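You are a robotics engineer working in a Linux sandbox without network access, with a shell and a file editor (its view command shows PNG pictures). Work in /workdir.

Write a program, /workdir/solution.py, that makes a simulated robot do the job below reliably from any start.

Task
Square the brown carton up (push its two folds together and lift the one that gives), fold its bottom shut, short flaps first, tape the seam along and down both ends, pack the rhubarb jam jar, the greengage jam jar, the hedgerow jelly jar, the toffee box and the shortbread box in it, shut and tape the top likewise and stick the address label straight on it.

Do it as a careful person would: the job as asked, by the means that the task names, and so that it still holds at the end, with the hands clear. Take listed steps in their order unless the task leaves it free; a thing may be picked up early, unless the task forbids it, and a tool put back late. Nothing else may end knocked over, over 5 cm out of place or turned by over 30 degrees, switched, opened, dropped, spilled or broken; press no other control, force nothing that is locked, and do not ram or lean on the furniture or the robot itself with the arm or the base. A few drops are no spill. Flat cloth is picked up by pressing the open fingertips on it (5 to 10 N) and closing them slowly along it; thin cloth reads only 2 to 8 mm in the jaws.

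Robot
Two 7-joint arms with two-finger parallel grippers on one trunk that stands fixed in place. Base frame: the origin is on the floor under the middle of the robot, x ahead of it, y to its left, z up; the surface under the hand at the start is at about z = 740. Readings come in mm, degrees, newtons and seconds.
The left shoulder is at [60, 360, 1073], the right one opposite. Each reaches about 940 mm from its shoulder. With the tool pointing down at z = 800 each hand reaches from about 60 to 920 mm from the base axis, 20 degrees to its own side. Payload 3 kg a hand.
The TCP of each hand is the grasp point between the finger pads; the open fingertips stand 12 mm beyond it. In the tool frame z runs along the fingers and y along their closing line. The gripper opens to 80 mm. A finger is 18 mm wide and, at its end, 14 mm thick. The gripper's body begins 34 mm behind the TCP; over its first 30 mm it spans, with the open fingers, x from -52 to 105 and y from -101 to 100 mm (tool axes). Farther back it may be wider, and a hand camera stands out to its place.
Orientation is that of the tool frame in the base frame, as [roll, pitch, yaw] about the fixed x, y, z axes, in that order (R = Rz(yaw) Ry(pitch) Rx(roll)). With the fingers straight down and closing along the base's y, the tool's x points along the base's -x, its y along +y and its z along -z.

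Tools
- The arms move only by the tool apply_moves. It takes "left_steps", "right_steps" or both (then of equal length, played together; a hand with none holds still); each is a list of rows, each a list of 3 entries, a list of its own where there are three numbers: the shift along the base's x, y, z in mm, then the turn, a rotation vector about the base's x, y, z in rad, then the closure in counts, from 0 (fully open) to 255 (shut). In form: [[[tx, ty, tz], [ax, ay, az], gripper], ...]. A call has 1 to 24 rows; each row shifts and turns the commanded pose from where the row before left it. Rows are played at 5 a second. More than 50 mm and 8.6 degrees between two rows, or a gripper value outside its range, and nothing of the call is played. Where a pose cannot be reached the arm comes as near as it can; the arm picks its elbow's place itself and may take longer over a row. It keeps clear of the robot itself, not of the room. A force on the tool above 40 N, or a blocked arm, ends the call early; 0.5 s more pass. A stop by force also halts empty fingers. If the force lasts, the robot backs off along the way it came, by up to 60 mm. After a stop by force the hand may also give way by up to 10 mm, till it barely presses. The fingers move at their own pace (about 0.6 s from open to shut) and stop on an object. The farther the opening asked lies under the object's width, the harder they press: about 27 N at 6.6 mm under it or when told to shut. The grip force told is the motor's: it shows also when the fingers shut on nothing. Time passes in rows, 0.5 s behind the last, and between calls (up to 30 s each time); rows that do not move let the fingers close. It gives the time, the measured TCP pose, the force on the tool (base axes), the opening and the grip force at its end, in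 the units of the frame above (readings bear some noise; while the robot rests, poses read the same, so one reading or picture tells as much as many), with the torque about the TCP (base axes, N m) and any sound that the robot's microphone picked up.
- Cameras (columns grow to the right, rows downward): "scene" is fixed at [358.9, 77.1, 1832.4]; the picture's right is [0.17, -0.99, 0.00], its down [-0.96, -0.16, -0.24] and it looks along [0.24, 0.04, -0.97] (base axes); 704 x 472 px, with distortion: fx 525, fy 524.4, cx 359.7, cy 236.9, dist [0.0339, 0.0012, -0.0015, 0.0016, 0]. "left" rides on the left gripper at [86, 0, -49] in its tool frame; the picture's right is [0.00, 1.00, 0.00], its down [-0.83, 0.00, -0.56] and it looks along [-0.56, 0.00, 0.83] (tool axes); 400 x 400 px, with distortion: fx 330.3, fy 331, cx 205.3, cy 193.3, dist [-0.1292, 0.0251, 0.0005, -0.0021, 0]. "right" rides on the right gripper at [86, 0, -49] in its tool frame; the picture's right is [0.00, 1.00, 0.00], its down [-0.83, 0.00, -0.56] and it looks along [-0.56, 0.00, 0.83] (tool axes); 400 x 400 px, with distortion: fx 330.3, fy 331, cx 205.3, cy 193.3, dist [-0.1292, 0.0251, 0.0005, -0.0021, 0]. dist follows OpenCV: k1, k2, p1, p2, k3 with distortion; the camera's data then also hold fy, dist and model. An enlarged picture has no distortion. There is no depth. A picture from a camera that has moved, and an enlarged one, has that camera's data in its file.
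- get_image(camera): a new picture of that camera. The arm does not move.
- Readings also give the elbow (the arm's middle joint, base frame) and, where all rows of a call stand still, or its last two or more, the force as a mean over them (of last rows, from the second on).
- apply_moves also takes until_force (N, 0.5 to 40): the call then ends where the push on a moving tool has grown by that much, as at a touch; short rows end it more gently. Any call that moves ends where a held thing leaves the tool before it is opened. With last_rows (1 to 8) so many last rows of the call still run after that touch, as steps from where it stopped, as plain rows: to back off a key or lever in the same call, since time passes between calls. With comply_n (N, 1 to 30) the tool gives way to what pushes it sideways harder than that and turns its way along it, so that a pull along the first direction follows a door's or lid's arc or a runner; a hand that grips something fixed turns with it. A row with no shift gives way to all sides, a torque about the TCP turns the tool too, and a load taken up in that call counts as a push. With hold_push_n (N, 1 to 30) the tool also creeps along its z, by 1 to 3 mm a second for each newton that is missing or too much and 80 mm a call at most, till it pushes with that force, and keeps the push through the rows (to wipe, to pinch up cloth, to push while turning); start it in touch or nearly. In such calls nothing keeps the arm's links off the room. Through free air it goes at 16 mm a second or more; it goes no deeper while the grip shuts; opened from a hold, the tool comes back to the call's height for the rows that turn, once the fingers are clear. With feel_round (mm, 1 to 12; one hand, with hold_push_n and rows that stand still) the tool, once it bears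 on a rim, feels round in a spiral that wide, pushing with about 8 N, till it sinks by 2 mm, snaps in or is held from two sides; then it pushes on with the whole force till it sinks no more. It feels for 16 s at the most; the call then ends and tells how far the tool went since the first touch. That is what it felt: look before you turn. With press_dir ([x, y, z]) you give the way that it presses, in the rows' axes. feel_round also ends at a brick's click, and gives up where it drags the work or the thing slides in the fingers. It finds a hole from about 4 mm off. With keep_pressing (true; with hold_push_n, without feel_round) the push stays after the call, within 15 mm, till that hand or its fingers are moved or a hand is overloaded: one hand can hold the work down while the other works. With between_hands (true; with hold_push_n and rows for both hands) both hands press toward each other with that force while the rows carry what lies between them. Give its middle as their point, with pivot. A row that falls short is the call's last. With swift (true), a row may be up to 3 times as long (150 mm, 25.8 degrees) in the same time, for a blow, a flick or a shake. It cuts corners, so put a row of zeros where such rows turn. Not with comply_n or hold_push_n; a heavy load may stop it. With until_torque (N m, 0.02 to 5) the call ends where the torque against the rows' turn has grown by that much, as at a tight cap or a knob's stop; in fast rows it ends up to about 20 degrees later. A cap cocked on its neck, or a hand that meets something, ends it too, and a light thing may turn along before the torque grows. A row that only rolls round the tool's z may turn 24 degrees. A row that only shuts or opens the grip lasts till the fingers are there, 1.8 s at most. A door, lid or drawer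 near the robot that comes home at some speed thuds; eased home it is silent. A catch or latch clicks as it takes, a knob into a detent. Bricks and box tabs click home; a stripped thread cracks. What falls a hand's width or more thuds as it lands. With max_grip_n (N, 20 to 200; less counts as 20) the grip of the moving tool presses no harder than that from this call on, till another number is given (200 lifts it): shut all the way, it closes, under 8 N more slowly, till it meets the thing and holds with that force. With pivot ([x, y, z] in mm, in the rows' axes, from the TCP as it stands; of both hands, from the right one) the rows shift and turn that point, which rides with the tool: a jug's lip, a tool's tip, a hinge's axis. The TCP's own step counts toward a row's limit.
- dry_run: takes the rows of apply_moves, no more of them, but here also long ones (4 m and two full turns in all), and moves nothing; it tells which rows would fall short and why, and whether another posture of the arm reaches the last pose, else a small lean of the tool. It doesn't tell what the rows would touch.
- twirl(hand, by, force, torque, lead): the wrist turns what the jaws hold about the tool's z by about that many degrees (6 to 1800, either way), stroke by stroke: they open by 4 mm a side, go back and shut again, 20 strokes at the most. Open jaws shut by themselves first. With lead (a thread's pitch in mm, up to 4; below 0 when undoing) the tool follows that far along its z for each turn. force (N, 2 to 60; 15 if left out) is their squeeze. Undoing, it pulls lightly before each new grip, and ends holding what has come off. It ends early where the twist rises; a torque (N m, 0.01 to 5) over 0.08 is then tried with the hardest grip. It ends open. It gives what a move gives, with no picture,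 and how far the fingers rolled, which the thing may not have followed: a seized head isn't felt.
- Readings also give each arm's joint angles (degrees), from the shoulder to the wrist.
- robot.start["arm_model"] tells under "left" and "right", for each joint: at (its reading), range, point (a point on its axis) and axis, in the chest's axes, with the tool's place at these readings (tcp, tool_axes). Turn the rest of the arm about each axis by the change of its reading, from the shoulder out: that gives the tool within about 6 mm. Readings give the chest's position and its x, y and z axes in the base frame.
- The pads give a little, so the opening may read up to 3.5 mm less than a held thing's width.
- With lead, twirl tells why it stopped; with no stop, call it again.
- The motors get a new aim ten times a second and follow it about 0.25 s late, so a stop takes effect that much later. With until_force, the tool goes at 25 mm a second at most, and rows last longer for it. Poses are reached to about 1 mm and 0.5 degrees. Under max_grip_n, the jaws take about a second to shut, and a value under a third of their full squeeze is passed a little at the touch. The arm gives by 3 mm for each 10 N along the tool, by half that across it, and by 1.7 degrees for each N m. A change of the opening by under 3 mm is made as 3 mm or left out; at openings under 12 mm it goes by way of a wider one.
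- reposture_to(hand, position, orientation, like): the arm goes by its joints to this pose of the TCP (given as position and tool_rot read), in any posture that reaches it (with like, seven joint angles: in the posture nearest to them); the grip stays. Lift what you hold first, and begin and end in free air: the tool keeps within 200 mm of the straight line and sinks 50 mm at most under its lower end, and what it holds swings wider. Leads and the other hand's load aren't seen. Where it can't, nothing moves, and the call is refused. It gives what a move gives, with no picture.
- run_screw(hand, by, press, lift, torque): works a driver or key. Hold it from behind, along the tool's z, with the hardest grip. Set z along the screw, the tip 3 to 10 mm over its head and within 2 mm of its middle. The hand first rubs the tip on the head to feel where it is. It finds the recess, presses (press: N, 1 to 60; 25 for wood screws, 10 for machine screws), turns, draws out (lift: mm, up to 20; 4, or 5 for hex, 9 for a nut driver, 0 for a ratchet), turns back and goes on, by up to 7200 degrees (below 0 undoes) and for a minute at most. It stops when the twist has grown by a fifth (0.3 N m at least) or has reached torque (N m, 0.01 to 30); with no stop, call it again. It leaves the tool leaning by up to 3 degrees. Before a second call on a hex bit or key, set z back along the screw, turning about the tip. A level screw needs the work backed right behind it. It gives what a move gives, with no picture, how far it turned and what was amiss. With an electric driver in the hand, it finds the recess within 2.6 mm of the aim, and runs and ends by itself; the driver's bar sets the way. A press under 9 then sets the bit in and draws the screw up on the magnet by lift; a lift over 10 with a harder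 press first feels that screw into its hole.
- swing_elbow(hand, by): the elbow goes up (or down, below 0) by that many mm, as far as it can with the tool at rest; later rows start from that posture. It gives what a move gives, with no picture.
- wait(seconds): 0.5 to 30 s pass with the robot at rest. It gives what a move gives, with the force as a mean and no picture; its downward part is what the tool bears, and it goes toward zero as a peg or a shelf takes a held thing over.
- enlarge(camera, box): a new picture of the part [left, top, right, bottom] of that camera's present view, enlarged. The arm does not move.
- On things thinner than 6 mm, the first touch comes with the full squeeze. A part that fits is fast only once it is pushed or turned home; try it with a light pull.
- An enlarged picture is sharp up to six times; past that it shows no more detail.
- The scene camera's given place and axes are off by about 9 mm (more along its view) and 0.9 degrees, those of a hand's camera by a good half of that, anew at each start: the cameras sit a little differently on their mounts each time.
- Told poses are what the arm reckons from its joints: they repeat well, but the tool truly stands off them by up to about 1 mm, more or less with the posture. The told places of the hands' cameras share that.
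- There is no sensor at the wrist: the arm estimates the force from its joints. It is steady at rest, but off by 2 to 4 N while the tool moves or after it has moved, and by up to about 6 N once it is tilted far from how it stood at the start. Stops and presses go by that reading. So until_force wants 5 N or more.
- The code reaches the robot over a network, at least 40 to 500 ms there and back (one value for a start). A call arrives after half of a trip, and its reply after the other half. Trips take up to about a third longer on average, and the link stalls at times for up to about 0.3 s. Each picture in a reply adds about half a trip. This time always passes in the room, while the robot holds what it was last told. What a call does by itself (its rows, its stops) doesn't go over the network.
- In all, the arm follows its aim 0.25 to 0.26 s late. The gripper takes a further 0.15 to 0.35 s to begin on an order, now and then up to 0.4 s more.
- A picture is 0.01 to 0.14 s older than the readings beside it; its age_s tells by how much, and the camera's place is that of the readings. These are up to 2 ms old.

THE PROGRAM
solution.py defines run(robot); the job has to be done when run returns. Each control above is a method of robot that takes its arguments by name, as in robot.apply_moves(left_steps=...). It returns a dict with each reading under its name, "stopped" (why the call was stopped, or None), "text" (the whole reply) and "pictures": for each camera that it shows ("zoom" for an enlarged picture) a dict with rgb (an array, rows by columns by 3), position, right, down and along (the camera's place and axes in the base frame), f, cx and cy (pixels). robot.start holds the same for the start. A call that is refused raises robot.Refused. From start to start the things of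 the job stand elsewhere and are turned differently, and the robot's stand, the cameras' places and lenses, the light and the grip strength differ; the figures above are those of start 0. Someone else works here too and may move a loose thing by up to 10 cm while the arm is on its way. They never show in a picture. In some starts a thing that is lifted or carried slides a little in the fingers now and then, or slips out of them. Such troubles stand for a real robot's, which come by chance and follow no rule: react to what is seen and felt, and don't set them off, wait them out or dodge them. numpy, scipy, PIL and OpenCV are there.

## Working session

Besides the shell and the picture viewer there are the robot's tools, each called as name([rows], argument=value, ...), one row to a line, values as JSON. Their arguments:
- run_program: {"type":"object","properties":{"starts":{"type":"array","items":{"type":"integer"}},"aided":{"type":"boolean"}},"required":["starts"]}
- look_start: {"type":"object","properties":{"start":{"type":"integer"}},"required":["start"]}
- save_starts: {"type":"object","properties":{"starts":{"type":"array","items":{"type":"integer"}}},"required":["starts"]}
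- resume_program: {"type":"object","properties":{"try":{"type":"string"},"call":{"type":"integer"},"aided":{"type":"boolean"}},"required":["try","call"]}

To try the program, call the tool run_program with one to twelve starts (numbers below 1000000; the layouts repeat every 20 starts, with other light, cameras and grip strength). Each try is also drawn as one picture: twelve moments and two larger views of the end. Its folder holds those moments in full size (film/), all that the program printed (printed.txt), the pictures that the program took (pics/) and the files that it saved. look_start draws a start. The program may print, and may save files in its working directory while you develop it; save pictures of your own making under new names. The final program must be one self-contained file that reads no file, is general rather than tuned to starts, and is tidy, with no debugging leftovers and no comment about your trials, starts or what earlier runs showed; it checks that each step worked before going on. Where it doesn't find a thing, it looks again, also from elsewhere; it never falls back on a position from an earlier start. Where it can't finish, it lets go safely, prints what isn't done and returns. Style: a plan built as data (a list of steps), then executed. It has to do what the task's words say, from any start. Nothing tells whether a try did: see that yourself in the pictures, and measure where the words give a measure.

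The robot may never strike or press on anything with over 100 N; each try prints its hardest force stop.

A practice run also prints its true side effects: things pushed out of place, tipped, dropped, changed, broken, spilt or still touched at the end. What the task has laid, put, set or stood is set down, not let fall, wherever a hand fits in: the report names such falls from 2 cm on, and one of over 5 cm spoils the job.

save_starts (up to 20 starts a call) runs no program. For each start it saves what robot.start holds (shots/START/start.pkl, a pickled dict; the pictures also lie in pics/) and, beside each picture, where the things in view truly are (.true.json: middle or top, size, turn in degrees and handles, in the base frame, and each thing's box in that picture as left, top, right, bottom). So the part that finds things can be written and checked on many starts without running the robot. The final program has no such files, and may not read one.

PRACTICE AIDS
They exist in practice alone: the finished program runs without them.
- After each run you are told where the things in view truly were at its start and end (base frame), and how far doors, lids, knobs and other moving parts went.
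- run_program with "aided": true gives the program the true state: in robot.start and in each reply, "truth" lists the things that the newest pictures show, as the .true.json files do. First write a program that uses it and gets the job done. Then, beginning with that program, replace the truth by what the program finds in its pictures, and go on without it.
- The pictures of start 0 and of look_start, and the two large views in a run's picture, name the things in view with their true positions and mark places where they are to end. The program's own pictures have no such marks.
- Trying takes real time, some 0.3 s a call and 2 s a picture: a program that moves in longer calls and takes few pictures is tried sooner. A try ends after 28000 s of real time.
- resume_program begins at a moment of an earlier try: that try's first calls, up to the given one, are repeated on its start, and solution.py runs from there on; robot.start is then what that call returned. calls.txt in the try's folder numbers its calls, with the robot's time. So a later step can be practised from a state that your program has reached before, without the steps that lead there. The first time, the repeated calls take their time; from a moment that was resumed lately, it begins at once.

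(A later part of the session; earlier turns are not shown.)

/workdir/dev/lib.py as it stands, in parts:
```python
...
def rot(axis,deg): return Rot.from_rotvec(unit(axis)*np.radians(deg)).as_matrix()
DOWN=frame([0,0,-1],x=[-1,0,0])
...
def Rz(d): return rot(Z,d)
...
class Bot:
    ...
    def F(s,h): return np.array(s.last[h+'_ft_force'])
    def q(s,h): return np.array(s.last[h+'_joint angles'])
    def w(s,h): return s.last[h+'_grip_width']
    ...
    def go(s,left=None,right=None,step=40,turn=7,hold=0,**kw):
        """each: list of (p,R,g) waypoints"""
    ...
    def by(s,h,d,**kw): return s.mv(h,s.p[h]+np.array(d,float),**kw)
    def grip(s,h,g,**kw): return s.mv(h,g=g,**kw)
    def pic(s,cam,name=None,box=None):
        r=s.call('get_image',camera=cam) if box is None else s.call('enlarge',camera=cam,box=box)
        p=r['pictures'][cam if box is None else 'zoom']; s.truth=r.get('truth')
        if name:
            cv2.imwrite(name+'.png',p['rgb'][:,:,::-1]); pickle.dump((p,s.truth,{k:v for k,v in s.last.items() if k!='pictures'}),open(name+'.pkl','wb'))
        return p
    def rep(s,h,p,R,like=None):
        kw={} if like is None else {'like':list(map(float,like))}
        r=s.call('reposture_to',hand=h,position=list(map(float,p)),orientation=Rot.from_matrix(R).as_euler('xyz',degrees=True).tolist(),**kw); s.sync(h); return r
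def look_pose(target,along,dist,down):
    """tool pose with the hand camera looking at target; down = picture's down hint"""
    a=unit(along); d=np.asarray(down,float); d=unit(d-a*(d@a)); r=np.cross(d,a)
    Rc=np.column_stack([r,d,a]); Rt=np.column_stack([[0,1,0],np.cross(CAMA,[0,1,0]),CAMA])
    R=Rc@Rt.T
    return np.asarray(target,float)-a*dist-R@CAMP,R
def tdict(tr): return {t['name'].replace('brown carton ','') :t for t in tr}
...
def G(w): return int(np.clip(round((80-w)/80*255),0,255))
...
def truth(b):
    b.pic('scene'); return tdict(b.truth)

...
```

```bash
cd /workdir; for r in 028 030 031 034 036 037 040 041 043 044; do echo "=========== $r"; cat runs/${r}_start3/solution.py; done
```

```text
=========== 028
import sys; sys.path.insert(0,'/workdir/dev')
from lib import *
def run(robot):
    b=Bot(robot); b.g['left']=G(50); b.mv('left',[455,109,930],DOWN,step=3,hold=2); tr(b)
    c=np.array([615,-311,769.]); Rg=Rz(-1); p=c+Rg@GRASP
    b.go(right=[([p[0],p[1],830],Rg@RG,0),(p,)]); b.grip('right',255); gtr(b,'grip')
    b.go(right=[(p+[0,0,100],),([600,-280,1020],gunR(90)@RG),([720,-120,1100],gunR(20)@RG),gun_pose([700,109,960],gunR(-20)),gun_pose([690,109,866],gunR(-20))],step=30,turn=6,hold=2); gtr(b,'at'); b.show()
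    for x in (676,672,668,664):
        b.go(right=gun_pose([x,109,866],gunR(-20)),step=4,hold=3); gtr(b,x)
    for z in (880,900,920):
        b.go(right=gun_pose([x,109,z],gunR(-20)),step=5,hold=2); gtr(b,z)
    b.go(right=[gun_pose([661+3*np.cos(a),109,923.75+8*np.sin(a)],gunR(-20)) for a in np.radians([0,30,60,90])],step=3,hold=2); gtr(b,'corner')
    for x in (645,620,590):
        b.go(right=gun_pose([x,109,931],gunR(-15)),step=5,hold=2); gtr(b,x)
    tr(b); b.pic('scene','s0',[280,120,480,300]); b.pic('left','l0')
    b.go(right=gun_pose([x,109,965],gunR(-15)),step=5,hold=2); gtr(b,'up')
    b.pic('scene','s1',[280,120,480,300]); b.pic('left','l1'); tr(b)
=========== 030
import sys; sys.path.insert(0,'/workdir/dev')
from lib import *
def run(robot):
    b=Bot(robot); b.g['left']=G(50); b.p['left']=np.array([630,109,930.]); b.R['left']=DOWN
    c=np.array([542.5,109,923.75]); F=6
    P=lambda *a,**k: roll_pose(c,*a,**k)
    b.go(right=[P(-114,0,90,65,F),P(-115,0,115,68,4),P(-117,-2,140,70,1),P(-118.5,-4,160,72,0,gap=1),P(-118.5,-6,180,75,0,gap=1.5)],step=4,hold=2); gtr(b,'corner')
    b.go(right=[P(-118.5,-10,180,75,0,gap=1),P(-118.5,-12,180,75,F)],step=4,hold=2); gtr(b,'corner')
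    b.go(right=[P(-118.5,-58,180,72,F)],step=6,hold=2); gtr(b,'down'); b.show()
    b.pic('scene','s0',[340,160,540,340])
    for phi in (62,54,48,42):
        b.go(right=[P(-118.5,-58,180,phi,F)],step=6,turn=2,hold=2); gtr(b,phi); print(b.last['text'][:0],[l for l in b.last['text'].split('\n') if 'sound' in l or 'hear' in l])
    b.pic('scene','s1',[340,160,540,340])
    b.go(right=[P(-118.5,-58,180,phi,0,gap=35)],step=6,hold=2); gtr(b,'away')
    b.pic('scene','s2',[340,160,540,340])
    b.go(right=[P(-118.5,-20,180,60,0,gap=60),P(-118.5,100,180,60,0,gap=60)],step=10,hold=2); gtr(b,'away')
    b.pic('scene','s3',[340,160,540,340])
=========== 031
import sys; sys.path.insert(0,'/workdir/dev')
from lib import *
def run(robot):
    b=Bot(robot); b.g['left']=G(50)
    b.by('left',[0,0,60],step=10)
    c=np.array([615,-311,769.]); Rg=Rz(-1); p=c+Rg@GRASP
    b.go(right=[([400,-150,1080],gunR(90)@RG),([560,-320,950],Rg@RG),(p+[0,0,40],)],step=30,turn=6); gtr(b); b.show()
    b.mv('right',p+[0,0,1],step=8); gtr(b); b.grip('right',0); b.by('right',[0,0,200]); gtr(b)
    b.go(left=[([700,109,1020],Rz(-90)@DOWN,0),([720,109,980],Rz(-180)@DOWN)]); b.pic('left','l0')
    b.go(left=[([500,109,1150],Rz(-180)@DOWN)]); b.pic('left','l1')
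    c=np.array([543.5,107.5,740.])
    def hands(a,half,lift):
        t=np.radians(a); Ra=rot(Y,a); mid=np.array([0,0,118.5*abs(np.sin(t))+max(131*np.cos(t),-53*np.cos(t))+lift]); out={}
        for h,s in(('left',1),('right',-1)):
            p,R=press_pose(mid+Ra@[0,s*half,-25],-s*Y,Ra@X*s,np.interp(a,[0,180],[-8,10])); out[h]=(c+p,R,0)
        return out
    def play(L,**kw): return b.go(left=[e['left'] for e in L],right=[e['right'] for e in L],**kw)
    a0=hands(0,100,0)
    b.go(left=[([543,280,1050],Rz(-90)@DOWN),(a0['left'][0]+[0,10,120],a0['left'][1]),a0['left']],
         right=[([543,-70,1050],Rz(90)@DOWN),(a0['right'][0]+[0,-10,120],a0['right'][1]),a0['right']]); b.show()
    half=77
    play([hands(0,86,0),hands(0,half,0)],step=5,hold=3); tr(b,half)
    play([hands(0,half,15)],step=5,hold=1); T=tr(b)
    play([hands(a,half,15) for a in range(15,91,15)]); tr(b)
    play([hands(a,half,15) for a in range(105,181,15)]); tr(b)
    play([hands(180,half,0)],step=5,hold=2); tr(b); b.show()
    play([hands(180,100,0)],step=10); T=tr(b)
    a0=hands(180,110,0)
    b.go(left=[(a0['left'][0]+[0,20,160],),(c+[0,200,1060-740],DOWN,0)],right=[(a0['right'][0]+[0,-20,160],),(c+[0,-200,1060-740],DOWN,0)]); T=tr(b); b.show()
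    for n,v in T.items():
        if 'pivot' in v: print(n,v['centre'],v['pivot'])
=========== 034
import sys; sys.path.insert(0,'/workdir/dev')
from lib import *
def run(robot):
    b=Bot(robot); b.g['left']=b.g['right']=0
    c=np.array([544,107.7,843.]); Q=Rz(.4); L=Q@X; W=Q@Y; cs=c-4*Z
    def both(fl,fr,ths,**kw): return b.go(left=[fl(t) for t in ths],right=[fr(t) for t in ths],**kw)
    # long flaps flat
    fl=lambda t:flap_pose(c,W,81.7,t,-1,60,np.interp(-t,[90,141],[8,15])); fr=lambda t:flap_pose(c,-W,81.7,t,-1,60,np.interp(-t,[90,141],[8,15]))
    both(fl,fr,(-45,-60,-75,-90,-105,-120,-130,-141),step=12,hold=2); flaps(b,141)
    b.call('wait',seconds=30); flaps(b)
    both(fl,fr,(-120,-100,-80,-60),step=12); b.go(left=up(fl(-60),130),right=up(fr(-60),130)); flaps(b,'back')
    # short flaps
    fl=lambda t:flap_pose(cs,L,117,t,-1,60,3,cam=1); fr=lambda t:flap_pose(cs,-L,117,t,-1,60,8)
    b.go(left=[(np.array([680,250,1020.]),Rz(-135)@DOWN),up(fl(15),110)],right=[(np.array([430,-30,1020.]),Rz(45)@DOWN),up(fr(15),110)]); b.show()
    both(fl,fr,(15,0,-15,-30,-45,-60),step=12,hold=2); flaps(b,60); b.show()
    both(fl,fr,(-40,-20,0),step=12); b.go(left=up(fl(0),110),right=up(fr(0),110)); flaps(b,'back')
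    b.go(left=(np.array([600,300,1020.]),Rz(-90)@DOWN),right=(np.array([450,-300,1050.]),DOWN))
    todo=[('rhubarb jam jar',(440,419),62,-66,24,0,50,20),('hedgerow jelly jar',(509,436),62,0,24,0,50,18),('greengage jam jar',(651,433),62,66,24,0,50,20),('toffee box',(725,410),60,-38,-28,5,40,18),('shortbread box',(816,400),55,40,-28,-7,40,15)]
    for n,xy,hh,l,w_,off,wd,ov in todo:
        p=np.array([xy[0]+off*(1 if l>=0 else -1),xy[1],740+hh+12.-ov]); 
        b.go(left=[(np.r_[b.p['left'][:2],985],),(np.r_[p[:2],985],DOWN,0),(p,)]); b.grip('left',255); w=b.w('left')
        R=Q@(DOWN if l>=0 else Rz(-179.9)@DOWN); e=c+Q@[l+off,w_,0]
        b.go(left=[(np.r_[p[:2],985],),(np.r_[(p[:2]+e[:2])/2,985],Rz(-90 if l<0 else 0)@DOWN),(np.r_[e[:2],985],R),(np.r_[e[:2],835],)],step=30); F0=b.F('left')
        for z in (818,813):
            b.mv('left',np.r_[e[:2],z],step=5,hold=2); t=tdict(b.last['truth']).get(n); print(n,w,b.w('left'),z,b.pose('left')[0],b.F('left'),t and t['foot_top_z'])
        b.grip('left',G(wd+5)); b.mv('left',np.r_[e[:2],985],step=20); T=flaps(b); print(T.get(n))
        if l<0: b.mv('left',[600,300,1000],Rz(-90)@DOWN)
    b.go(left=look_pose([544,108,780],[0,0,-1],330,[1,0,0])); b.pic('left','l0')
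=========== 036
import sys; sys.path.insert(0,'/workdir/dev')
from lib import *
def run(robot):
    b=Bot(robot); b.g['left']=b.g['right']=0
    c=np.array([546,107.7,843.]); Q=Rz(.4); L=Q@X; W=Q@Y; cs=c-4*Z
    def both(fl,fr,ths,**kw): return b.go(left=[fl(t) for t in ths],right=[fr(t) for t in ths],**kw)
    for n,hh,l,w_,off,wd,ov in [('toffee box',60,-38,-28,5,40,18),('shortbread box',55,40,-28,-7,40,16)]:
      for k in range(3):
        b.go(left=(np.array([700,350,1000.]),DOWN,0)); t=truth(b)[n]; xy=t['centre']; R0=Rz(wrap(t['yaw']))@DOWN
        p=np.array([xy[0]+off*(1 if l>=0 else -1),xy[1],740+hh+12.-ov]); 
        b.go(left=[(np.r_[p[:2],900],R0,0),(p,)]); b.grip('left',255); w=b.w('left')
        R=Q@(DOWN if l>=0 else Rz(-179.9)@DOWN); e=c+Q@[l+off,w_,0]
        r=b.go(left=[(np.r_[p[:2],965],),(np.r_[(p[:2]+e[:2])/2,965],Rz(-90 if l<0 else 0)@DOWN),(np.r_[e[:2],965],R),(np.r_[e[:2],835],)],step=30)
        if r['stopped']: print(r['text'][:300]); continue
        b.mv('left',np.r_[e[:2],811],step=5,hold=2); t=tdict(b.last['truth']).get(n); print(n,w,b.w('left'),b.pose('left')[0],b.F('left'),t and t['foot_top_z'])
        b.grip('left',G(wd+5)); b.mv('left',np.r_[e[:2],985],step=20); T=flaps(b); print(T.get(n))
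        if l<0: b.mv('left',[600,300,1000],Rz(-90)@DOWN)
        break
    b.g['left']=0
    rr=lambda t:np.interp(t,[0,90],[66,50])
    fl=lambda t:flap_pose(cs,L,117,t,1,rr(t),np.interp(t,[-30,60],[3,10]),cam=1); fr=lambda t:flap_pose(cs,-L,117,t,1,rr(t),12)
    b.go(left=[(np.array([680,250,1020.]),Rz(-135)@DOWN),up(fl(-45),110)],right=[(np.array([400,-30,1020.]),Rz(45)@DOWN),up(fr(-45),110)]); b.show()
    both(fl,fr,(-45,-30,-15,0,15,30,45,60,75,90),step=12,hold=2); flaps(b,90); b.show()
    for t in (100,106,112):
        both(fl,fr,(t,),step=4,hold=3); flaps(b,t)
    b.call('wait',seconds=30); flaps(b); b.show()
    both(fl,fr,(90,70,50),step=12); b.go(left=up(fl(50),110),right=up(fr(50),110)); flaps(b,'back')
    fl=lambda t:flap_pose(c,W,81.7,t,1,np.interp(t,[-60,0],[68,58]),np.interp(t,[-80,-20],[50,27])); fr=lambda t:flap_pose(c,-W,81.7,t,1,np.interp(t,[-60,0],[68,58]),np.interp(t,[-80,-20],[50,27]))
    out=lambda e,u,d,dz:(e[0]+u*d+Z*dz,)+e[1:]
    b.go(left=[(np.array([620,300,1020.]),Rz(-90)@DOWN),out(fl(-105),W,35,130)],right=[(np.array([480,-100,1020.]),Rz(90)@DOWN),out(fr(-105),-W,35,130)])
    b.go(left=[out(fl(-105),W,35,0),fl(-105)],right=[out(fr(-105),-W,35,0),fr(-105)]); flaps(b,'under'); b.show()
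    for ths in ((-90,-75,-60),(-45,-30,-15),(0,),(10,),(20,),(30,),(45,)):
        both(fl,fr,ths,step=12,hold=2); flaps(b,ths[-1])
    b.pic('scene','s')
=========== 037
import sys; sys.path.insert(0,'/workdir/dev')
from lib import *
def run(robot):
    b=Bot(robot); b.g['left']=b.g['right']=0; flaps(b); b.show()
    c=np.array([546,107.7,843.]); Q=Rz(.4); L=Q@X; W=Q@Y; cs=c-4*Z
    RL=Q@Rz(-90)@DOWN
    b.rep('left',[600,250,1050],RL,[0,0,0,130,0,50,-90]); b.show()
    def short(s,th,r):
        t=np.radians(th); u=s*L; d=-u*np.sin(t)+Z*np.cos(t); m=u*np.cos(t)+Z*np.sin(t)
        corner=cs+u*117+d*r+m*1.75
        return corner-u*(40+14*np.clip((th-85)/10,0,1))+Z*12,RL,0
    for s in (1,-1):
        f=lambda t:short(s,t,np.interp(t,[0,60,108],[68,58,42]))
        b.go(left=[up(f(-42),70),f(-42)])
        b.go(left=[f(t) for t in (-30,-15,0,15,30,45,60,75,90,100,110)],step=12,hold=2); flaps(b,s)
        b.call('wait',seconds=30)
        b.go(left=[f(90),f(70),f(50),up(f(50),90)],step=20); flaps(b,'back')
    p=cs+W*45+Z*15.5
    b.go(left=[(p+Z*90,),(p+Z*35,)]); b.go(left=(p-4*Z,),step=10,hold=2); flaps(b,'hold')
    fl=lambda t:flap_pose(c,W,81.7,t,1,np.interp(t,[-60,0],[68,58]),np.interp(t,[-80,-20],[50,27])); fr=lambda t:flap_pose(c,-W,81.7,t,1,np.interp(t,[-60,0],[68,58]),np.interp(t,[-80,-20],[50,27]))
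    out=lambda e,u,d,dz:(e[0]+u*d+Z*dz,)+e[1:]
    b.go(right=[(np.array([480,-150,1020.]),Rz(90)@DOWN),out(fr(-105),-W,35,130),out(fr(-105),-W,35,0),fr(-105)]); b.show()
    for ths in ((-90,-75,-60,-45,-30,-15,0,15),(30,45),(60,75),(92,)):
        b.go(right=[fr(t) for t in ths],step=12,hold=2); flaps(b,ths[-1])
    b.show()
    b.go(left=[(p+Z*60+W*20,),out(fl(-105),W,35,110),out(fl(-105),W,35,0),fl(-105)]); flaps(b,'left under')
    for ths in ((-90,-75,-60,-45,-30,-15,0,15),(30,45),(60,75),(92,)):
        b.go(left=[fl(t) for t in ths],step=12,hold=2); flaps(b,ths[-1])
    b.call('wait',seconds=30); b.show()
    b.go(left=[fl(t) for t in (70,50,30)]+[up(fl(30),60)],right=[fr(t) for t in (70,50,30)]+[up(fr(30),60)],step=15); flaps(b,'rest'); b.show()
=========== 040
import sys; sys.path.insert(0,'/workdir/dev')
from lib import *
def run(robot):
    b=Bot(robot); b.g['left']=b.g['right']=0
    c=np.array([548,107.7,843.]); Q=Rz(.4); L=Q@X; W=Q@Y; cs=c-4*Z
    p=cs+W*45+Z*15.5; b.p['left']=p-4*Z
    fl=lambda t:flap_pose(c,W,81.7,t,1,np.interp(t,[-60,0],[68,58]),np.interp(t,[-80,-20],[50,30]),shift=-40); fr=lambda t:flap_pose(c,-W,81.7,t,1,np.interp(t,[-60,0],[68,58]),50,shift=40)
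    out=lambda e,u,d,dz:(e[0]+u*d+Z*dz,)+e[1:]
    b.go(right=[(np.array([480,-150,1020.]),Rz(90)@DOWN),out(fr(-105),-W,35,130),out(fr(-105),-W,35,0),fr(-105)])
    b.go(right=[fr(t) for t in range(-90,61,15)],step=12); flaps(b,60)
    b.go(left=[(p+Z*60+W*20,),out(fl(-105),W,35,110),out(fl(-105),W,35,0),fl(-105)],right=[fr(60),fr(75),fr(94)],step=20); flaps(b,'left under')
    b.go(left=[fl(t) for t in range(-90,91,15)],step=12); flaps(b,90)
    def astride(th):
        r=np.interp(th,[45,90],[55,42]); t=np.radians(th); return c+Q@[-85,81.7-r*np.sin(t)+1.75*np.cos(t)-40,r*np.cos(t)+1.75*np.sin(t)+12],Q@DOWN,0
    b.go(left=[fl(t) for t in (60,30,0)]+[out(fl(0),W,60,40),out(astride(0),W,100,45),up(astride(0),45),astride(0)],step=20); flaps(b,'rest'); b.show()
    b.go(left=[astride(t) for t in range(0,91,15)],step=10,hold=2); flaps(b,'astride'); b.grip('left',G(50))
    b.go(left=(astride(90)[0]-6*Z,),step=3,hold=2); flaps(b,'press'); b.show()
    b.go(right=[out(fr(90),-W,30,80),([520,-200,1050],Rz(90)@DOWN)]); T=flaps(b,'right off')
    b.rep('right',[520,-330,1050],DOWN,[0,0,0,130,0,50,0])
    T=truth(b); t=T['brown carton']; yaw=t['yaw']; c=np.array(t['centre'])-Rz(yaw)@[0,81.7,0]; c[2]=845; print('c',c,yaw)
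    g=np.array([616,-311,769.]); Rg=Rz(-1); p=g+Rg@GRASP
    b.go(right=[([p[0],p[1],830],Rg@RG,0),(p,)]); b.grip('right',255); gtr(b,'grip')
    P=lambda *a,**k: roll_pose(c,*a,yaw=yaw,**k); F=6
    b.go(right=[(p+[0,0,100],),([600,-280,1020],gunR(90)@RG),([720,-120,1060],gunR(20)@RG),P(118.5,40,0,-5,0,gap=20),P(118.5,-58,0,-5,0,gap=15)],step=30,turn=6,hold=2); gtr(b,'at')
    b.go(right=[P(118.5,-58,0,-5,0,gap=-20)],step=2,until_force=5); gtr(b,'touch'); print(b.pose('right')[0]-P(118.5,-58,0,-5,0)[0],b.last['stopped'])
    b.go(right=[P(118.5,-58,0,-5,F)],step=4,hold=2); gtr(b,'wall')
    b.go(right=[P(118.5,-8,0,-5,F)],step=6,hold=2); gtr(b,'up')
    b.go(right=[P(118.5,-4,0,-5,0,gap=1)]+[P(118.5,0,a,-3,0,gap=2) for a in (0,30,60,90)]+[P(113,0,90,0,0,gap=5)],step=4,hold=2); gtr(b,'corner')
    b.go(right=[P(113,0,90,0,0,gap=-10)],step=1,until_force=5); gtr(b,'touch'); print(b.pose('right')[0]-P(113,0,90,0,0)[0])
    b.go(right=[P(113,0,90,0,10),P(50,0,90,0,10)],step=6,hold=2); gtr(b,'top')
    b.go(left=[(c+[-85,0,30],),(c+[-85,0,90],),(c+[-120,220,130],)],step=10); flaps(b,'left off')
    b.go(right=[P(-30,0,90,20,10)],step=8,hold=2); gtr(b,'top')
    b.go(right=[P(-105,0,90,62,F)],step=8,turn=3,hold=2); gtr(b,'top')
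    b.go(left=[(c+[80,140,130],DOWN),(c+[88,0,80],),(c+[88,0,22],)]); b.mv('left',c+[88,0,7],step=4,hold=2); flaps(b,'left on')
    b.go(right=[P(-114,0,90,65,F),P(-115,0,115,68,4),P(-117,-2,140,70,1),P(-118.5,-4,160,72,0,gap=1),P(-118.5,-6,180,75,0,gap=1.5)],step=4,hold=2); gtr(b,'corner')
    b.go(right=[P(-118.5,-10,180,75,0,gap=4)],step=4,hold=2)
    b.go(right=[P(-118.5,-10,180,75,0,gap=-10)],step=1,until_force=5); gtr(b,'touch'); print(b.pose('right')[0]-P(-118.5,-10,180,75,0)[0])
    b.go(right=[P(-118.5,-12,180,75,F),P(-118.5,-58,180,72,F)],step=6,hold=2); gtr(b,'down')
    b.go(right=[P(-118.5,-58,180,42,F)],step=6,turn=2,hold=2); gtr(b,'cut'); print([l for l in b.last['text'].split('\n') if 'hear' in l])
    b.go(right=[P(-118.5,-58,180,42,0,gap=35)],step=6,hold=2)
    b.go(right=[P(-118.5,-20,180,60,0,gap=60),P(-118.5,100,180,60,0,gap=60)],step=10,hold=2); gtr(b,'away')
    b.by('left',[0,0,60],step=10)
    b.go(right=[([400,-150,1040],gunR(90)@RG),([560,-320,950],Rg@RG),(p+[0,0,40],)],step=30,turn=6); gtr(b)
    b.mv('right',p+[0,0,1],step=8); gtr(b); b.grip('right',0); b.by('right',[0,0,200]); gtr(b)
    b.go(left=look_pose(c,[0,0,-1],330,[1,0,0])); b.pic('left','l0')
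=========== 041
import sys; sys.path.insert(0,'/workdir/dev')
from lib import *
def run(robot):
    b=Bot(robot); b.g['left']=b.g['right']=0
    c=np.array([548,107.7,843.]); Q=Rz(.4); L=Q@X; W=Q@Y; cs=c-4*Z
    b.g['left']=G(50); b.p['left']=c+Q@[-85,1.5,7.75]; b.R['left']=Q@DOWN
    fr=lambda t:flap_pose(c,-W,81.7,t,1,58,50,shift=40); b.p['right'],b.R['right'],_=fr(94)
    out=lambda e,u,d,dz:(e[0]+u*d+Z*dz,)+e[1:]
    b.go(right=[out(fr(90),-W,30,80),([520,-200,1050],Rz(90)@DOWN)]); T=flaps(b,'right off')
    b.rep('right',[520,-330,1050],DOWN,[0,0,0,130,0,50,0])
    T=truth(b); t=T['brown carton']; yaw=t['yaw']; c=np.array(t['centre'])-Rz(yaw)@[0,81.7,0]; c[2]=845; print('c',c,yaw)
    g=np.array([616,-311,769.]); Rg=Rz(-1); p=g+Rg@GRASP
    b.go(right=[([p[0],p[1],830],Rg@RG,0),(p,)]); b.grip('right',255); gtr(b,'grip')
    P=lambda *a,**k: roll_pose(c,*a,yaw=yaw,**k); F=6
    b.go(right=[(p+[0,0,100],),([600,-280,1020],gunR(90)@RG),([720,-120,1060],gunR(20)@RG),P(118.5,40,0,-5,0,gap=20),P(118.5,-58,0,-5,0,gap=15)],step=30,turn=6,hold=2); gtr(b,'at')
    def roller():
        p,R=b.pose('right'); return Rz(-yaw)@(p+R@RG.T@(ROLLER-GRASP)-c)
    def go(L,tag,**kw): b.go(right=L,hold=2,**kw); gtr(b,tag); print('    roller',roller())
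    print(roller())
    go([P(118.5,-58,0,-5,F)],'wall',step=4)
    go([P(118.5,-8,0,-5,F)],'up',step=6)
    go([P(118.5,-4,0,-5,0,gap=1)]+[P(118.5,0,a,-3,0,gap=2) for a in (0,30,60,90)]+[P(113,0,90,0,0,gap=3)],'corner',step=4)
    go([P(113,0,90,0,10)],'press',step=4)
    go([P(40,0,90,0,10)],'top',step=6)
    side=flap_pose(c-2*Z,Rz(yaw)@Y,81.7,90,1,18,50)
    b.go(left=[(c+[-85,0,30],),(c+[-85,60,60],),(c+[-40,140,70],Rz(-90)@DOWN,0),up(side,30),up(side,3)],step=20); b.go(left=up(side,-7),step=3,hold=2); flaps(b,'left side'); b.show()
    go([P(-30,0,90,20,10)],'top',step=8)
    go([P(-105,0,90,62,F)],'top',step=8,turn=3)
    go([P(-114,0,90,65,F),P(-115,0,115,68,4),P(-117,-2,140,70,1),P(-118.5,-4,160,72,0,gap=1),P(-118.5,-6,180,75,0,gap=1.5)],'corner',step=4)
    go([P(-118.5,-10,180,75,0,gap=1),P(-118.5,-12,180,75,F)],'wall',step=4)
    go([P(-118.5,-58,180,72,F)],'down',step=6); b.show()
    b.go(right=[P(-118.5,-58,180,42,F)],step=6,turn=2,hold=2); gtr(b,'cut'); print([l for l in b.last['text'].split('\n') if 'hear' in l])
    b.go(right=[P(-118.5,-58,180,42,0,gap=35)],step=6,hold=2)
    b.go(right=[P(-118.5,-20,180,60,0,gap=60),P(-118.5,100,180,60,0,gap=60)],step=10,hold=2); gtr(b,'away')
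    b.by('left',[0,0,60],step=10)
    b.go(right=[([400,-150,1040],gunR(90)@RG),([560,-320,950],Rg@RG),(p+[0,0,40],)],step=30,turn=6); gtr(b)
    b.mv('right',p+[0,0,1],step=8); gtr(b); b.grip('right',0); b.by('right',[0,0,200]); gtr(b)
    b.go(left=look_pose(c,[0,0,-1],330,[1,0,0])); b.pic('left','l0')
=========== 043
import sys; sys.path.insert(0,'/workdir/dev')
from lib import *
def lt(b,tag):
    t=tdict(b.last.get('truth') or []).get('address label'); print(b.n,tag,t and (t['centre'],t['yaw'],t['tilt'],t['foot_top_z']),b.F('right'),b.w('right'),b.q('right').round(),[l for l in b.last['text'].split('\n') if 'hear' in l])
def run(robot):
    b=Bot(robot); b.g['left']=b.g['right']=0
    T=truth(b); t=T['brown carton']; print(t)
    if abs(t['yaw']-2)>2 or abs(t['centre'][0]-549)>4: return
    yaw=t['yaw']; Q=Rz(yaw); c=np.array(t['centre'])-Q@[0,81.7,0]; c[2]=845
    b.rep('right',[520,-400,1050],Rz(90)@DOWN,[0,0,0,130,0,50,-90])
    b.rep('left',[560,380,1050],Rz(-90)@DOWN,[0,0,0,130,0,50,-90])
    b.go(left=look_pose(c+[0,-38,10],[0,-1,-.45],330,[0,0,-1]))
    RP=lambda a: rot(Y,-(90-a))@Rz(90)@DOWN
    R=RP(50); p=np.array([640,-470,829.])
    b.go(right=[(p+[-45,0,80],R,G(50)),(p+[-45,0,0],),(p,)],step=20,hold=2); lt(b,'at')
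    b.go(right=(p+[8,0,22],),step=5,hold=1); lt(b,'lift'); b.pic('right','r0'); b.grip('right',255); lt(b,'grip'); b.pic('right','r1')
    b.go(right=[(p+[25,0,70],),(p+[35,0,140],)],step=8,hold=1); lt(b,'140')
    e=c+Q@[57,-38,0]
    P=lambda d,z,a:(e+Q@[-d,0,z],Q@RP(a))
    b.go(right=[([560,-200,1000],),P(75,110,40),P(75,80,40)],hold=2); lt(b,'over'); b.pic('left','l0')
    b.go(right=[P(75,68,40)],step=4,hold=1); lt(b,68); b.pic('left','l1')
    b.go(right=[P(88,48,45)],step=4,hold=1); lt(b,48); b.pic('left','l2')
    b.go(right=[P(95,30,50)],step=4,hold=1); lt(b,30); b.pic('left','l3')
=========== 044
import sys; sys.path.insert(0,'/workdir/dev')
from lib import *
def lt(b,tag):
    t=tdict(b.last.get('truth') or []).get('address label'); print(b.n,tag,t and (t['centre'],t['yaw'],t['tilt'],t['foot_top_z']),b.F('right'),b.w('right'),b.q('right').round(),[l for l in b.last['text'].split('\n') if 'hear' in l])
def run(robot):
    b=Bot(robot); b.g['left']=0; b.g['right']=255
    Q=Rz(2); c=np.array([550,104.5,845]); lt(b,'')
    b.grip('right',G(12)); lt(b,'open'); b.pic('left','l0')
    b.by('right',[-8,0,0],step=3,hold=1); lt(b,'-8'); b.pic('left','l1')
    b.by('right',[-15,0,5],step=3,hold=1); lt(b,'-23'); b.pic('left','l2')
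    b.by('right',[-20,0,60],step=10,hold=1); lt(b,'up'); b.pic('left','l3')
    R=Q@rot(X,20)@Rz(90)@DOWN
    b.go(right=[(c+Q@[16,-38,70],R,G(24))])
    b.go(right=[(c+Q@[35,-38,20],),(c+Q@[35,-38,10],)],step=5,hold=3); lt(b,'press'); b.pic('left','l4')
    b.go(right=[(c+Q@[-10,-38,10],)],step=5,hold=3); lt(b,'wipe')
    b.by('right',[0,-50,120]); b.pic('left','l5'); lt(b,'end')
```

View /workdir/start0/pics/000_scene.png

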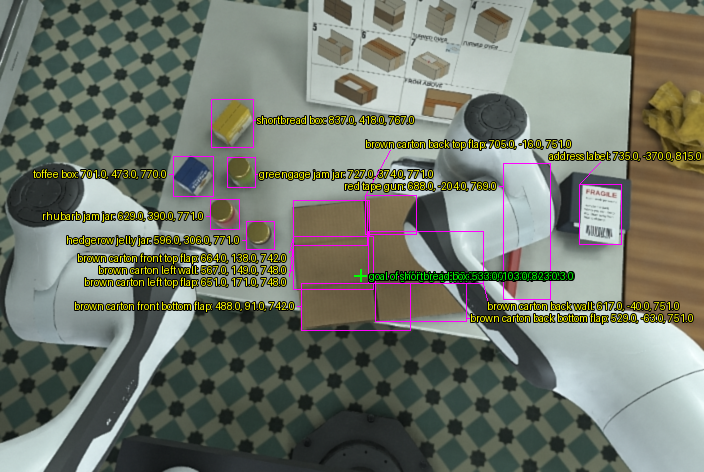

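```bash
cd /workdir; cat runs/043_start3/printed.txt | cut -c1-260; ls runs/043_start3; cat shots/0/pics/*scene*.true.json | head -c 3500
```

```text
{'name': 'brown carton', 'centre': [549.0, 187.0, 792.0], 'size': [230.0, 101.0, 4.0], 'yaw': 2.0, 'tilt': 90, 'foot_top_z': [742.0, 843.0]}
6 at None [-1.  -1.2 -0.6] 49.9 [  47.   45.  -54.  125.  128.   31. -196.] []
7 lift None [ 0.  -2.  -2.3] 49.9 [  48.   42.  -55.  125.  123.   29. -193.] []
9 grip ([700.0, -470.0, 833.0], -90.0, 10, [815.0, 851.0]) [-1.4 -0.7 -0.1] 0.0 [  47.   42.  -55.  125.  123.   30. -193.] []
11 140 ([707.0, -469.0, 922.0], -90.0, 59, [874.0, 969.0]) [-0.3 -0.5  0. ] 0.3 [  53.   28.  -62.  124.   96.   22. -173.] []
12 over ([576.0, 70.0, 885.0], -88.0, 47, [845.0, 925.0]) [-1.  -1.8 -1.7] 0.3 [117.  66. -68. 122.  70.   9. -80.] []
14 68 ([582.0, 70.0, 879.0], -88.0, 38, [845.0, 913.0]) [-0.3 -1.6 -1.6] 0.3 [116.  66. -66. 121.  71.   8. -80.] []
16 48 ([572.0, 69.0, 869.0], -88.0, 25, [845.0, 894.0]) [-1.  -0.6 -0.3] 0.3 [116.  63. -64. 122.  70.  11. -81.] []
18 30 ([566.0, 69.0, 860.0], -88.0, 1, [845.0, 875.0]) [ 2.1 -2.1 -0.8] 0.3 [115.  63. -63. 121.  71.  15. -81.] []
calls.txt
film
film.png
l0.pkl
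l0.png
l1.pkl
l1.png
l2.pkl
l2.png
l3.pkl
l3.png
pics
printed.txt
r0.pkl
r0.png
r1.pkl
r1.png
solution.py
{"time_s": 0.0, "things": [{"name": "brown carton", "centre": [576.0, 115.0, 742.0], "size": [230.0, 101.0, 4.0], "yaw": -75.0, "tilt": 0, "foot_top_z": [740.0, 743.0]}, {"name": "rhubarb jam jar", "centre": [629.0, 390.0, 771.0], "size": [50.0, 50.0, 62.0], "yaw": -165.0, "tilt": 0, "foot_top_z": [740.0, 802.0], "box": [210, 199, 239, 229]}, {"name": "brown carton inside", "top": [533.0, 103.0, 823.0], "size": [218.0, 148.0], "yaw": -75.0}, {"name": "greengage jam jar", "centre": [727.0, 374.0, 771.0], "size": [50.0, 50.0, 62.0], "yaw": -154.0, "tilt": 0, "foot_top_z": [740.0, 802.0], "box": [227, 157, 255, 187]}, {"name": "hedgerow jelly jar", "centre": [596.0, 306.0, 771.0], "size": [50.0, 50.0, 62.0], "yaw": 161.0, "tilt": 0, "foot_top_z": [740.0, 802.0], "box": [246, 221, 274, 249]}, {"name": "toffee box", "centre": [701.0, 473.0, 770.0], "size": [60.0, 40.0, 60.0], "yaw": -24.0, "tilt": 0, "foot_top_z": [740.0, 800.0], "box": [173, 156, 213, 196]}, {"name": "shortbread box", "centre": [837.0, 418.0, 767.0], "size": [80.0, 40.0, 55.0], "yaw": 154.0, "tilt": 0, "foot_top_z": [740.0, 795.0], "box": [211, 99, 253, 147]}, {"name": "address label", "centre": [735.0, -370.0, 815.0], "size": [76.0, 114.0, 0.0], "yaw": -90.0, "tilt": 0, "foot_top_z": [814.0, 816.0], "box": [579, 184, 621, 244]}, {"name": "brown carton back wall", "centre": [617.0, -40.0, 751.0], "moves": "turns", "axis": [-0.97, -0.26, 0.0], "pivot": [646.0, -151.0, 749.0], "now": 178.0, "shut_open": [90.0, 0.0], "box": [368, 231, 483, 283]}, {"name": "brown carton back top flap", "centre": [705.0, -16.0, 751.0], "handles": [[736.0, -8.0, 751.0]], "moves": "turns", "axis": [-0.26, 0.97, 0.0], "pivot": [666.0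, -27.0, 751.0], "now": 0.0, "shut_open": [90.0, 0.0], "box": [365, 195, 416, 234]}, {"name": "brown carton back bottom flap", "centre": [529.0, -63.0, 751.0], "handles": [[507.0, -108.0, 751.0]], "moves": "turns", "axis": [0.26, -0.97, 0.0], "pivot": [568.0, -53.0, 751.0], "now": 0.0, "shut_open": [90.0, 0.0], "box": [375, 276, 466, 321]}, {"name": "red tape gun", "centre": [688.0, -204.0, 769.0], "size": [307.0, 125.0, 58.0], "yaw": -2.0, "tilt": 0, "foot_top_z": [740.0, 798.0], "handles": [[594.0, -217.0, 769.0]], "box": [503, 163, 550, 299]}, {"name": "brown carton front top flap", "centre": [664.0, 138.0, 742.0], "handles": [[695.0, 146.0, 742.0]], "moves": "turns", "axis": [0.26, -0.97, 0.0], "pivot": [625.0, 128.0, 742.0], "now": 0.0, "shut_open": [90.0, 0.0], "box": [293, 200, 369, 236]}, {"name": "brown carton left wall", "centre": [567.0, 149.0, 748.0], "moves": "turns", "axis": [-0.97, -0.26, 0.0], "pivot": [587.0, 71.0, 749.0], "now": 2.0, "shut_open": [90.0, 0.0], "box": [293, 236, 373, 289]}, {"name": "brown carton left top flap", "centre": [651.0, 171.0, 748.0], "handles": [[683.0, 179.0, 748.0]], "moves": "turns", "axis": [-0.26, 0.97, -0.03], "pivot": [612.0, 161.0, 748.0], "now": 0.0, "shut_open": [90.0, 0.0], "box": [293, 200, 367, 245]}, {"name": "brown carton front bottom flap", "centre": [488.0, 91.0, 742.0], "handles": [[447.0, 119.0, 742.0]], "moves": "turns", "axis": [-0.26, 0.97, 0.0], "pivot": [527.0, 102.0, 742.0], "now": 0.0, "shut_open": [90.0, 0.0], "box": [301, 283, 410, 330]}]}
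```

```bash
cd /workdir; cat > solution.py <<'EOF'
import sys; sys.path.insert(0,'/workdir/dev')
from lib import *
def lt(b,tag):
    t=tdict(b.last.get('truth') or []).get('address label'); print(b.n,tag,t and (t['centre'],t['yaw'],t['tilt'],t['foot_top_z']),b.F('right'),b.w('right'),b.q('right').round(),[l for l in b.last['text'].split('\n') if 'hear' in l])
def run(robot):
    b=Bot(robot); b.g['left']=b.g['right']=0
    T=truth(b); t=T['brown carton']
    if abs(t['yaw']-2)>2 or abs(t['centre'][0]-549)>4: print('bad',t); return
    yaw=t['yaw']; Q=Rz(yaw); c=np.array(t['centre'])-Q@[0,81.7,0]; c[2]=845
    b.rep('right',[520,-400,1050],Rz(90)@DOWN,[0,0,0,130,0,50,-90])
    b.rep('left',[560,380,1050],Rz(-90)@DOWN,[0,0,0,130,0,50,-90])
    b.go(left=look_pose(c+[0,-38,10],[0,-1,-.45],330,[0,0,-1]))
    RP=lambda a: rot(Y,-(90-a))@Rz(90)@DOWN
    R=RP(50); p=np.array([640,-470,829.])
    b.go(right=[(p+[-45,0,80],R,G(50)),(p+[-45,0,0],),(p,)],step=20,hold=2)
    b.go(right=(p+[8,0,22],),step=5,hold=1); b.grip('right',255,max_grip_n=20); lt(b,'grip')
    b.go(right=[(p+[25,0,70],),(p+[35,0,140],)],step=8,hold=1); lt(b,'140')
    e=c+Q@[45,-38,0]
    P=lambda d,z,a:(e+Q@[-d,0,z],Q@RP(a))
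    b.go(right=[([560,-200,1000],),P(75,110,40),P(75,80,40)],hold=2)
    b.go(right=[P(75,68,40),P(88,48,45),P(95,30,50)],step=4,hold=1); lt(b,30); b.pic('left','l0')
    b.grip('right',G(12)); lt(b,'open'); b.pic('left','l1')
    b.by('right',[-8,0,0],step=3,hold=1); lt(b,'-8'); b.pic('left','l2')
    b.by('right',[-15,0,0],step=3,hold=1); lt(b,'-23'); b.pic('left','l3')
    b.by('right',[-20,0,60],step=10,hold=1); lt(b,'up'); b.pic('left','l4')
    R=Q@rot(X,10)@Rz(90)@DOWN
    b.go(right=[(c+Q@[19,-38,70],R,G(24))])
    b.go(right=[(c+Q@[19,-38,20],),(c+Q@[19,-38,9],)],step=5,hold=3); lt(b,'press'); b.pic('left','l5')
    b.go(right=[(c+Q@[-19,-38,9],)],step=5,hold=3); lt(b,'wipe')
    b.by('right',[0,0,30]);b.by('right',[0,-50,120]); b.pic('left','l6'); lt(b,'end')
EOF
```

```text
(no output)
```

resume_program(try="041_start3", call=258, aided=true)

```text
start 3: the program ran to its end; ended at 906 s after 27 calls; force stops 0; side effects: none; picture: runs/045_start3/film.png
truly, at the start (base frame, mm): brown carton middle [604.0, 57.0, 742.0], turned -76.0 degrees; rhubarb jam jar middle [482.0, 299.0, 771.0], turned -50.0 degrees; brown carton inside top [560.0, 46.0, 823.0], turned -76.0 degrees; greengage jam jar middle [597.0, 236.0, 771.0], turned 162.0 degrees; hedgerow jelly jar middle [454.0, 211.0, 771.0], turned 11.0 degrees; toffee box middle [644.0, 324.0, 770.0], turned 15.0 degrees; shortbread box middle [739.0, 379.0, 767.0], turned -131.0 degrees; address label middle [685.0, -470.0, 815.0], turned -90.0 degrees; brown carton back bottom flap middle [554.0, -120.0, 751.0], turned to 0.0 degrees (shut 90.0, open 0.0); brown carton back wall middle [642.0, -98.0, 751.0], turned to 178.0 degrees (shut 90.0, open 0.0); brown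 carton left top flap middle [680.0, 112.0, 748.0], turned to 0.0 degrees (shut 90.0, open 0.0); brown carton left wall middle [595.0, 91.0, 748.0], turned to 2.0 degrees (shut 90.0, open 0.0); red tape gun middle [615.0, -311.0, 769.0], turned -1.0 degrees; brown carton front bottom flap middle [515.0, 35.0, 742.0], turned to 0.0 degrees (shut 90.0, open 0.0); brown carton left bottom flap middle [510.0, 70.0, 748.0], turned to 0.0 degrees (shut 90.0, open 0.0); brown carton front top flap middle [692.0, 79.0, 742.0], turned to 0.0 degrees (shut 90.0, open 0.0)
truly, at the end (base frame, mm): brown carton middle [529.0, 186.0, 792.0], turned -2.0 degrees; address label middle [523.0, 67.0, 845.0], turned -92.0 degrees; brown carton back top flap middle [526.0, 63.0, 843.0], turned to 90.1 degrees (shut 90.0, open 0.0); brown carton front top flap middle [528.0, 145.0, 843.0], turned to 90.2 degrees (shut 90.0, open 0.0); brown carton right top flap middle [603.0, 101.0, 839.0], turned to 89.9 degrees (shut 90.0, open 0.0); brown carton left top flap middle [451.0, 107.0, 839.0], turned to 89.9 degrees (shut 90.0, open 0.0); brown carton back wall middle [525.0, 22.0, 792.0], turned to 90.6 degrees (shut 90.0, open 0.0); brown carton front bottom flap middle [528.0, 145.0, 742.0], turned to 90.0 degrees (shut 90.0, open 0.0); brown carton right wall middle [644.0, 100.0, 792.0], turned to 89.4 degrees (shut 90.0, open 0.0); brown carton left wall middle [410.0, 108.0, 792.0], turned to 89.4 degrees (shut 90.0, open 0.0); red tape gun middle [615.0, -313.0, 769.0], turned -1.0 degrees; carton leaflet middle [931.0, 85.0, 873.0], turned -87.0 degrees
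truly, parts that move: brown carton back bottom flap turns from 90 (shut) to 0 (open) degrees: 0 at the start, 0 to 0 on the way, 0 at the end; brown carton back wall turns from 90 (shut) to 0 (open) degrees: 178 at the start, 90.6 to 178 on the way, 90.6 at the end; brown carton left top flap turns from 90 (shut) to 0 (open) degrees: 0 at the start, 0 to 90 on the way, 89.9 at the end; brown carton left wall turns from 90 (shut) to 0 (open) degrees: 2 at the start, 2 to 89.4 on the way, 89.4 at the end; brown carton front bottom flap turns from 90 (shut) to 0 (open) degrees: 0 at the start, 0 to 90 on the way, 90 at the end; brown carton left bottom flap turns from 90 (shut) to 0 (open) degrees: 0 at the start, 0 to 0 on the way, 0 at the end; brown carton front top flap turns from 90 (shut) to 0 (open) degrees: 0 at the start, 0 to 90.3 on the way, 90.2 at the end; brown carton back top flap turns from 90 (shut) to 0 (open) degrees: 90.2 at the start, 90.1 to 90.2 on the way, 90.1 at the end
8 grip ([700.0, -470.0, 833.0], -90.0, 10, [815.0, 851.0]) [-0.6 -0.8 -2.8] 0.3 [  47.   42.  -55.  125.  123.   30. -193.] []
9 140 ([708.0, -469.0, 922.0], -90.0, 59, [874.0, 970.0]) [-1.2 -2.1 -0.9] 0.3 [  53.   28.  -62.  124.   95.   22. -173.] []
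11 30 ([553.0, 68.0, 860.0], -88.0, 1, [845.0, 875.0]) [ 2.  -1.4 -1.2] 0.3 [117.  62. -64. 123.  70.  14. -80.] []
13 open ([551.0, 68.0, 858.0], -89.0, 1, [845.0, 871.0]) [-0.2 -1.6 -0.7] 12.2 [117.  62. -64. 123.  70.  14. -80.] []
15 -8 ([549.0, 68.0, 856.0], -89.0, 8, [845.0, 868.0]) [-2.   0.5 -0.8] 12.2 [119.  62. -64. 124.  70.  14. -79.] []
17 -23 ([547.0, 68.0, 845.0], -89.0, 0, [845.0, 845.0]) [ 0.1 -1.1 -1. ] 12.2 [122.  62. -65. 126.  70.  14. -78.] []
19 up ([547.0, 68.0, 845.0], -89.0, 0, [845.0, 845.0]) [-0.4 -2.2 -0.4] 12.2 [131.  60. -75. 131.  63.  21. -74.] []
22 press ([547.0, 68.0, 845.0], -89.0, 0, [845.0, 845.0]) [-4.1 -1.9  7.3] 24.2 [ 86.  53. -56. 101.  64.  56. -90.] []
24 wipe ([523.0, 67.0, 845.0], -92.0, 0, [845.0, 845.0]) [ 2.1 -0.1  5.1] 23.9 [ 92.  50. -58. 108.  65.  54. -90.] []
27 end ([523.0, 67.0, 845.0], -92.0, 0, [845.0, 845.0]) [-0.5 -0.6  0.1] 24.2 [104.  36. -77. 113.  50.  63. -86.] []
```

```bash
cd /workdir
cat > tools/layouts.py <<'EOF'
import json,glob,pickle,numpy as np
for s in range(20):
    T={}
    for k in (s,s+20):
        for f in glob.glob(f'/workdir/shots/{k}/pics/*.true.json'):
            for t in json.load(open(f))['things']: T[t['name']]=t
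    st=pickle.load(open(f'/workdir/shots/{s}/start.pkl','rb'))
    f=lambda n:(f"{T[n]['centre'][0]:.0f},{T[n]['centre'][1]:.0f},{T[n]['yaw']:.0f}" if n in T else '-').ljust(14)
    g=np.array([t['centre'] for n,t in T.items() if ' jar' in n or ' box' in n])
    print(str(s).rjust(2),'C',f('brown carton'),'G',f('red tape gun'),'L',f('address label'),'F',f('carton leaflet'),len(g),g[:,:2].min(0),g[:,:2].max(0),np.round(st['left_position']).astype(int),np.round(st['right_position']).astype(int),T['brown carton']['foot_top_z'][0])
EOF
python3 tools/layouts.py
```

```text
 0 C 576,115,-75    G 688,-203,-2    L 735,-370,-90   F -              5 [596. 306.] [837. 473.] [ 475  384 1072] [ 649  -40 1020] 740.0
 1 C 640,162,-89    G 544,-186,17    L 569,-377,-90   F 882,63,-93     5 [315.  37.] [735. 459.] [ 458  338 1101] [ 605  -42 1086] 740.0
 2 C 595,-5,-90     G 619,-373,5     L 685,-520,-90   F -              5 [456.  90.] [800. 288.] [ 444  269 1046] [ 551 -133 1091] 740.0
 3 C 604,57,-76     G 615,-311,-1    L 685,-470,-90   F -              5 [454. 211.] [739. 379.] [ 589  374 1007] [ 496 -160 1092] 740.0
 4 C 516,91,-96     G 572,-269,3     L 635,-420,-90   F 881,-103,-81   5 [466. 274.] [782. 396.] [ 493  342 1056] [ 628  -29 1057] 740.0
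 5 C 508,84,-92     G 526,-324,-2    L 536,-475,-92   F 876,-23,-89    5 [487. 108.] [709. 356.] [ 463  286 1065] [ 482  -55 1034] 740.0
 6 C 545,95,-90     G 569,-273,5     L 635,-420,-90   F -              5 [404. 130.] [760. 392.] [ 410  334 1040] [ 506 -128 1018] 740.0
 7 C 535,92,-82     G 575,-251,0     L 581,-423,-91   F 870,25,-83     5 [339. 284.] [710. 434.] [ 401  344 1044] [ 666  -42 1099] 740.0
 8 C 481,81,-71     G 566,-307,6     L 554,-471,-90   F 879,43,-96     5 [456. -53.] [723. 411.] [ 451  253 1078] [ 479  -75 1033] 740.0
 9 C 412,74,-88     G 593,-257,-13   L 558,-474,-89   F 883,21,-91     5 [395.  75.] [663. 378.] [ 471  307 1083] [ 598 -141 1092] 740.0
10 C 615,-17,-99    G 601,-366,1     L 663,-525,-87   F -              5 [505. 194.] [778. 341.] [ 521  305 1093] [ 587 -162  991] 740.0
11 C 595,145,-90    G 619,-223,5     L 685,-370,-90   F -              5 [455. 318.] [699. 491.] [ 400  364 1010] [ 528  -18 1004] 740.0
12 C 488,75,-81     G 544,-312,0     L 591,-477,-90   F 856,-19,-91    5 [388. 177.] [685. 388.] [ 408  333 1052] [ 483  -46 1031] 740.0
13 C 391,18,-90     G 537,-342,1     L 519,-527,-91   F 835,37,-87     5 [357.  96.] [664. 315.] [ 574  323 1069] [ 672 -114 1032] 740.0
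14 C 540,58,-88     G 503,-299,8     L 586,-472,-92   F -              5 [391. 252.] [593. 402.] [405 328 996] [ 503 -124  996] 740.0
15 C 501,198,-82    G 582,-200,2     L 635,-370,-90   F 913,50,-90     5 [399. 249.] [768. 449.] [ 454  431 1002] [ 647   37 1026] 740.0
16 C 528,175,-72    G 698,-216,-4    L 699,-378,-90   F -              5 [504. 128.] [784. 500.] [480 500 997] [ 628  -20 1072] 740.0
17 C 595,236,-109   G 578,-157,5     L 546,-329,-90   F 867,10,-92     5 [372. 261.] [684. 496.] [ 454  516 1040] [ 554   10 1070] 740.0
18 C 597,102,-89    G 599,-269,6     L 616,-424,-91   F 896,43,-94     5 [453. 267.] [719. 449.] [ 440  352 1032] [ 480  -70 1045] 740.0
19 C 389,151,-79    G 512,-208,-6    L 636,-374,-92   F 827,187,-92    5 [396. 106.] [612. 444.] [ 483  430 1029] [ 666    1 1038] 740.0
```

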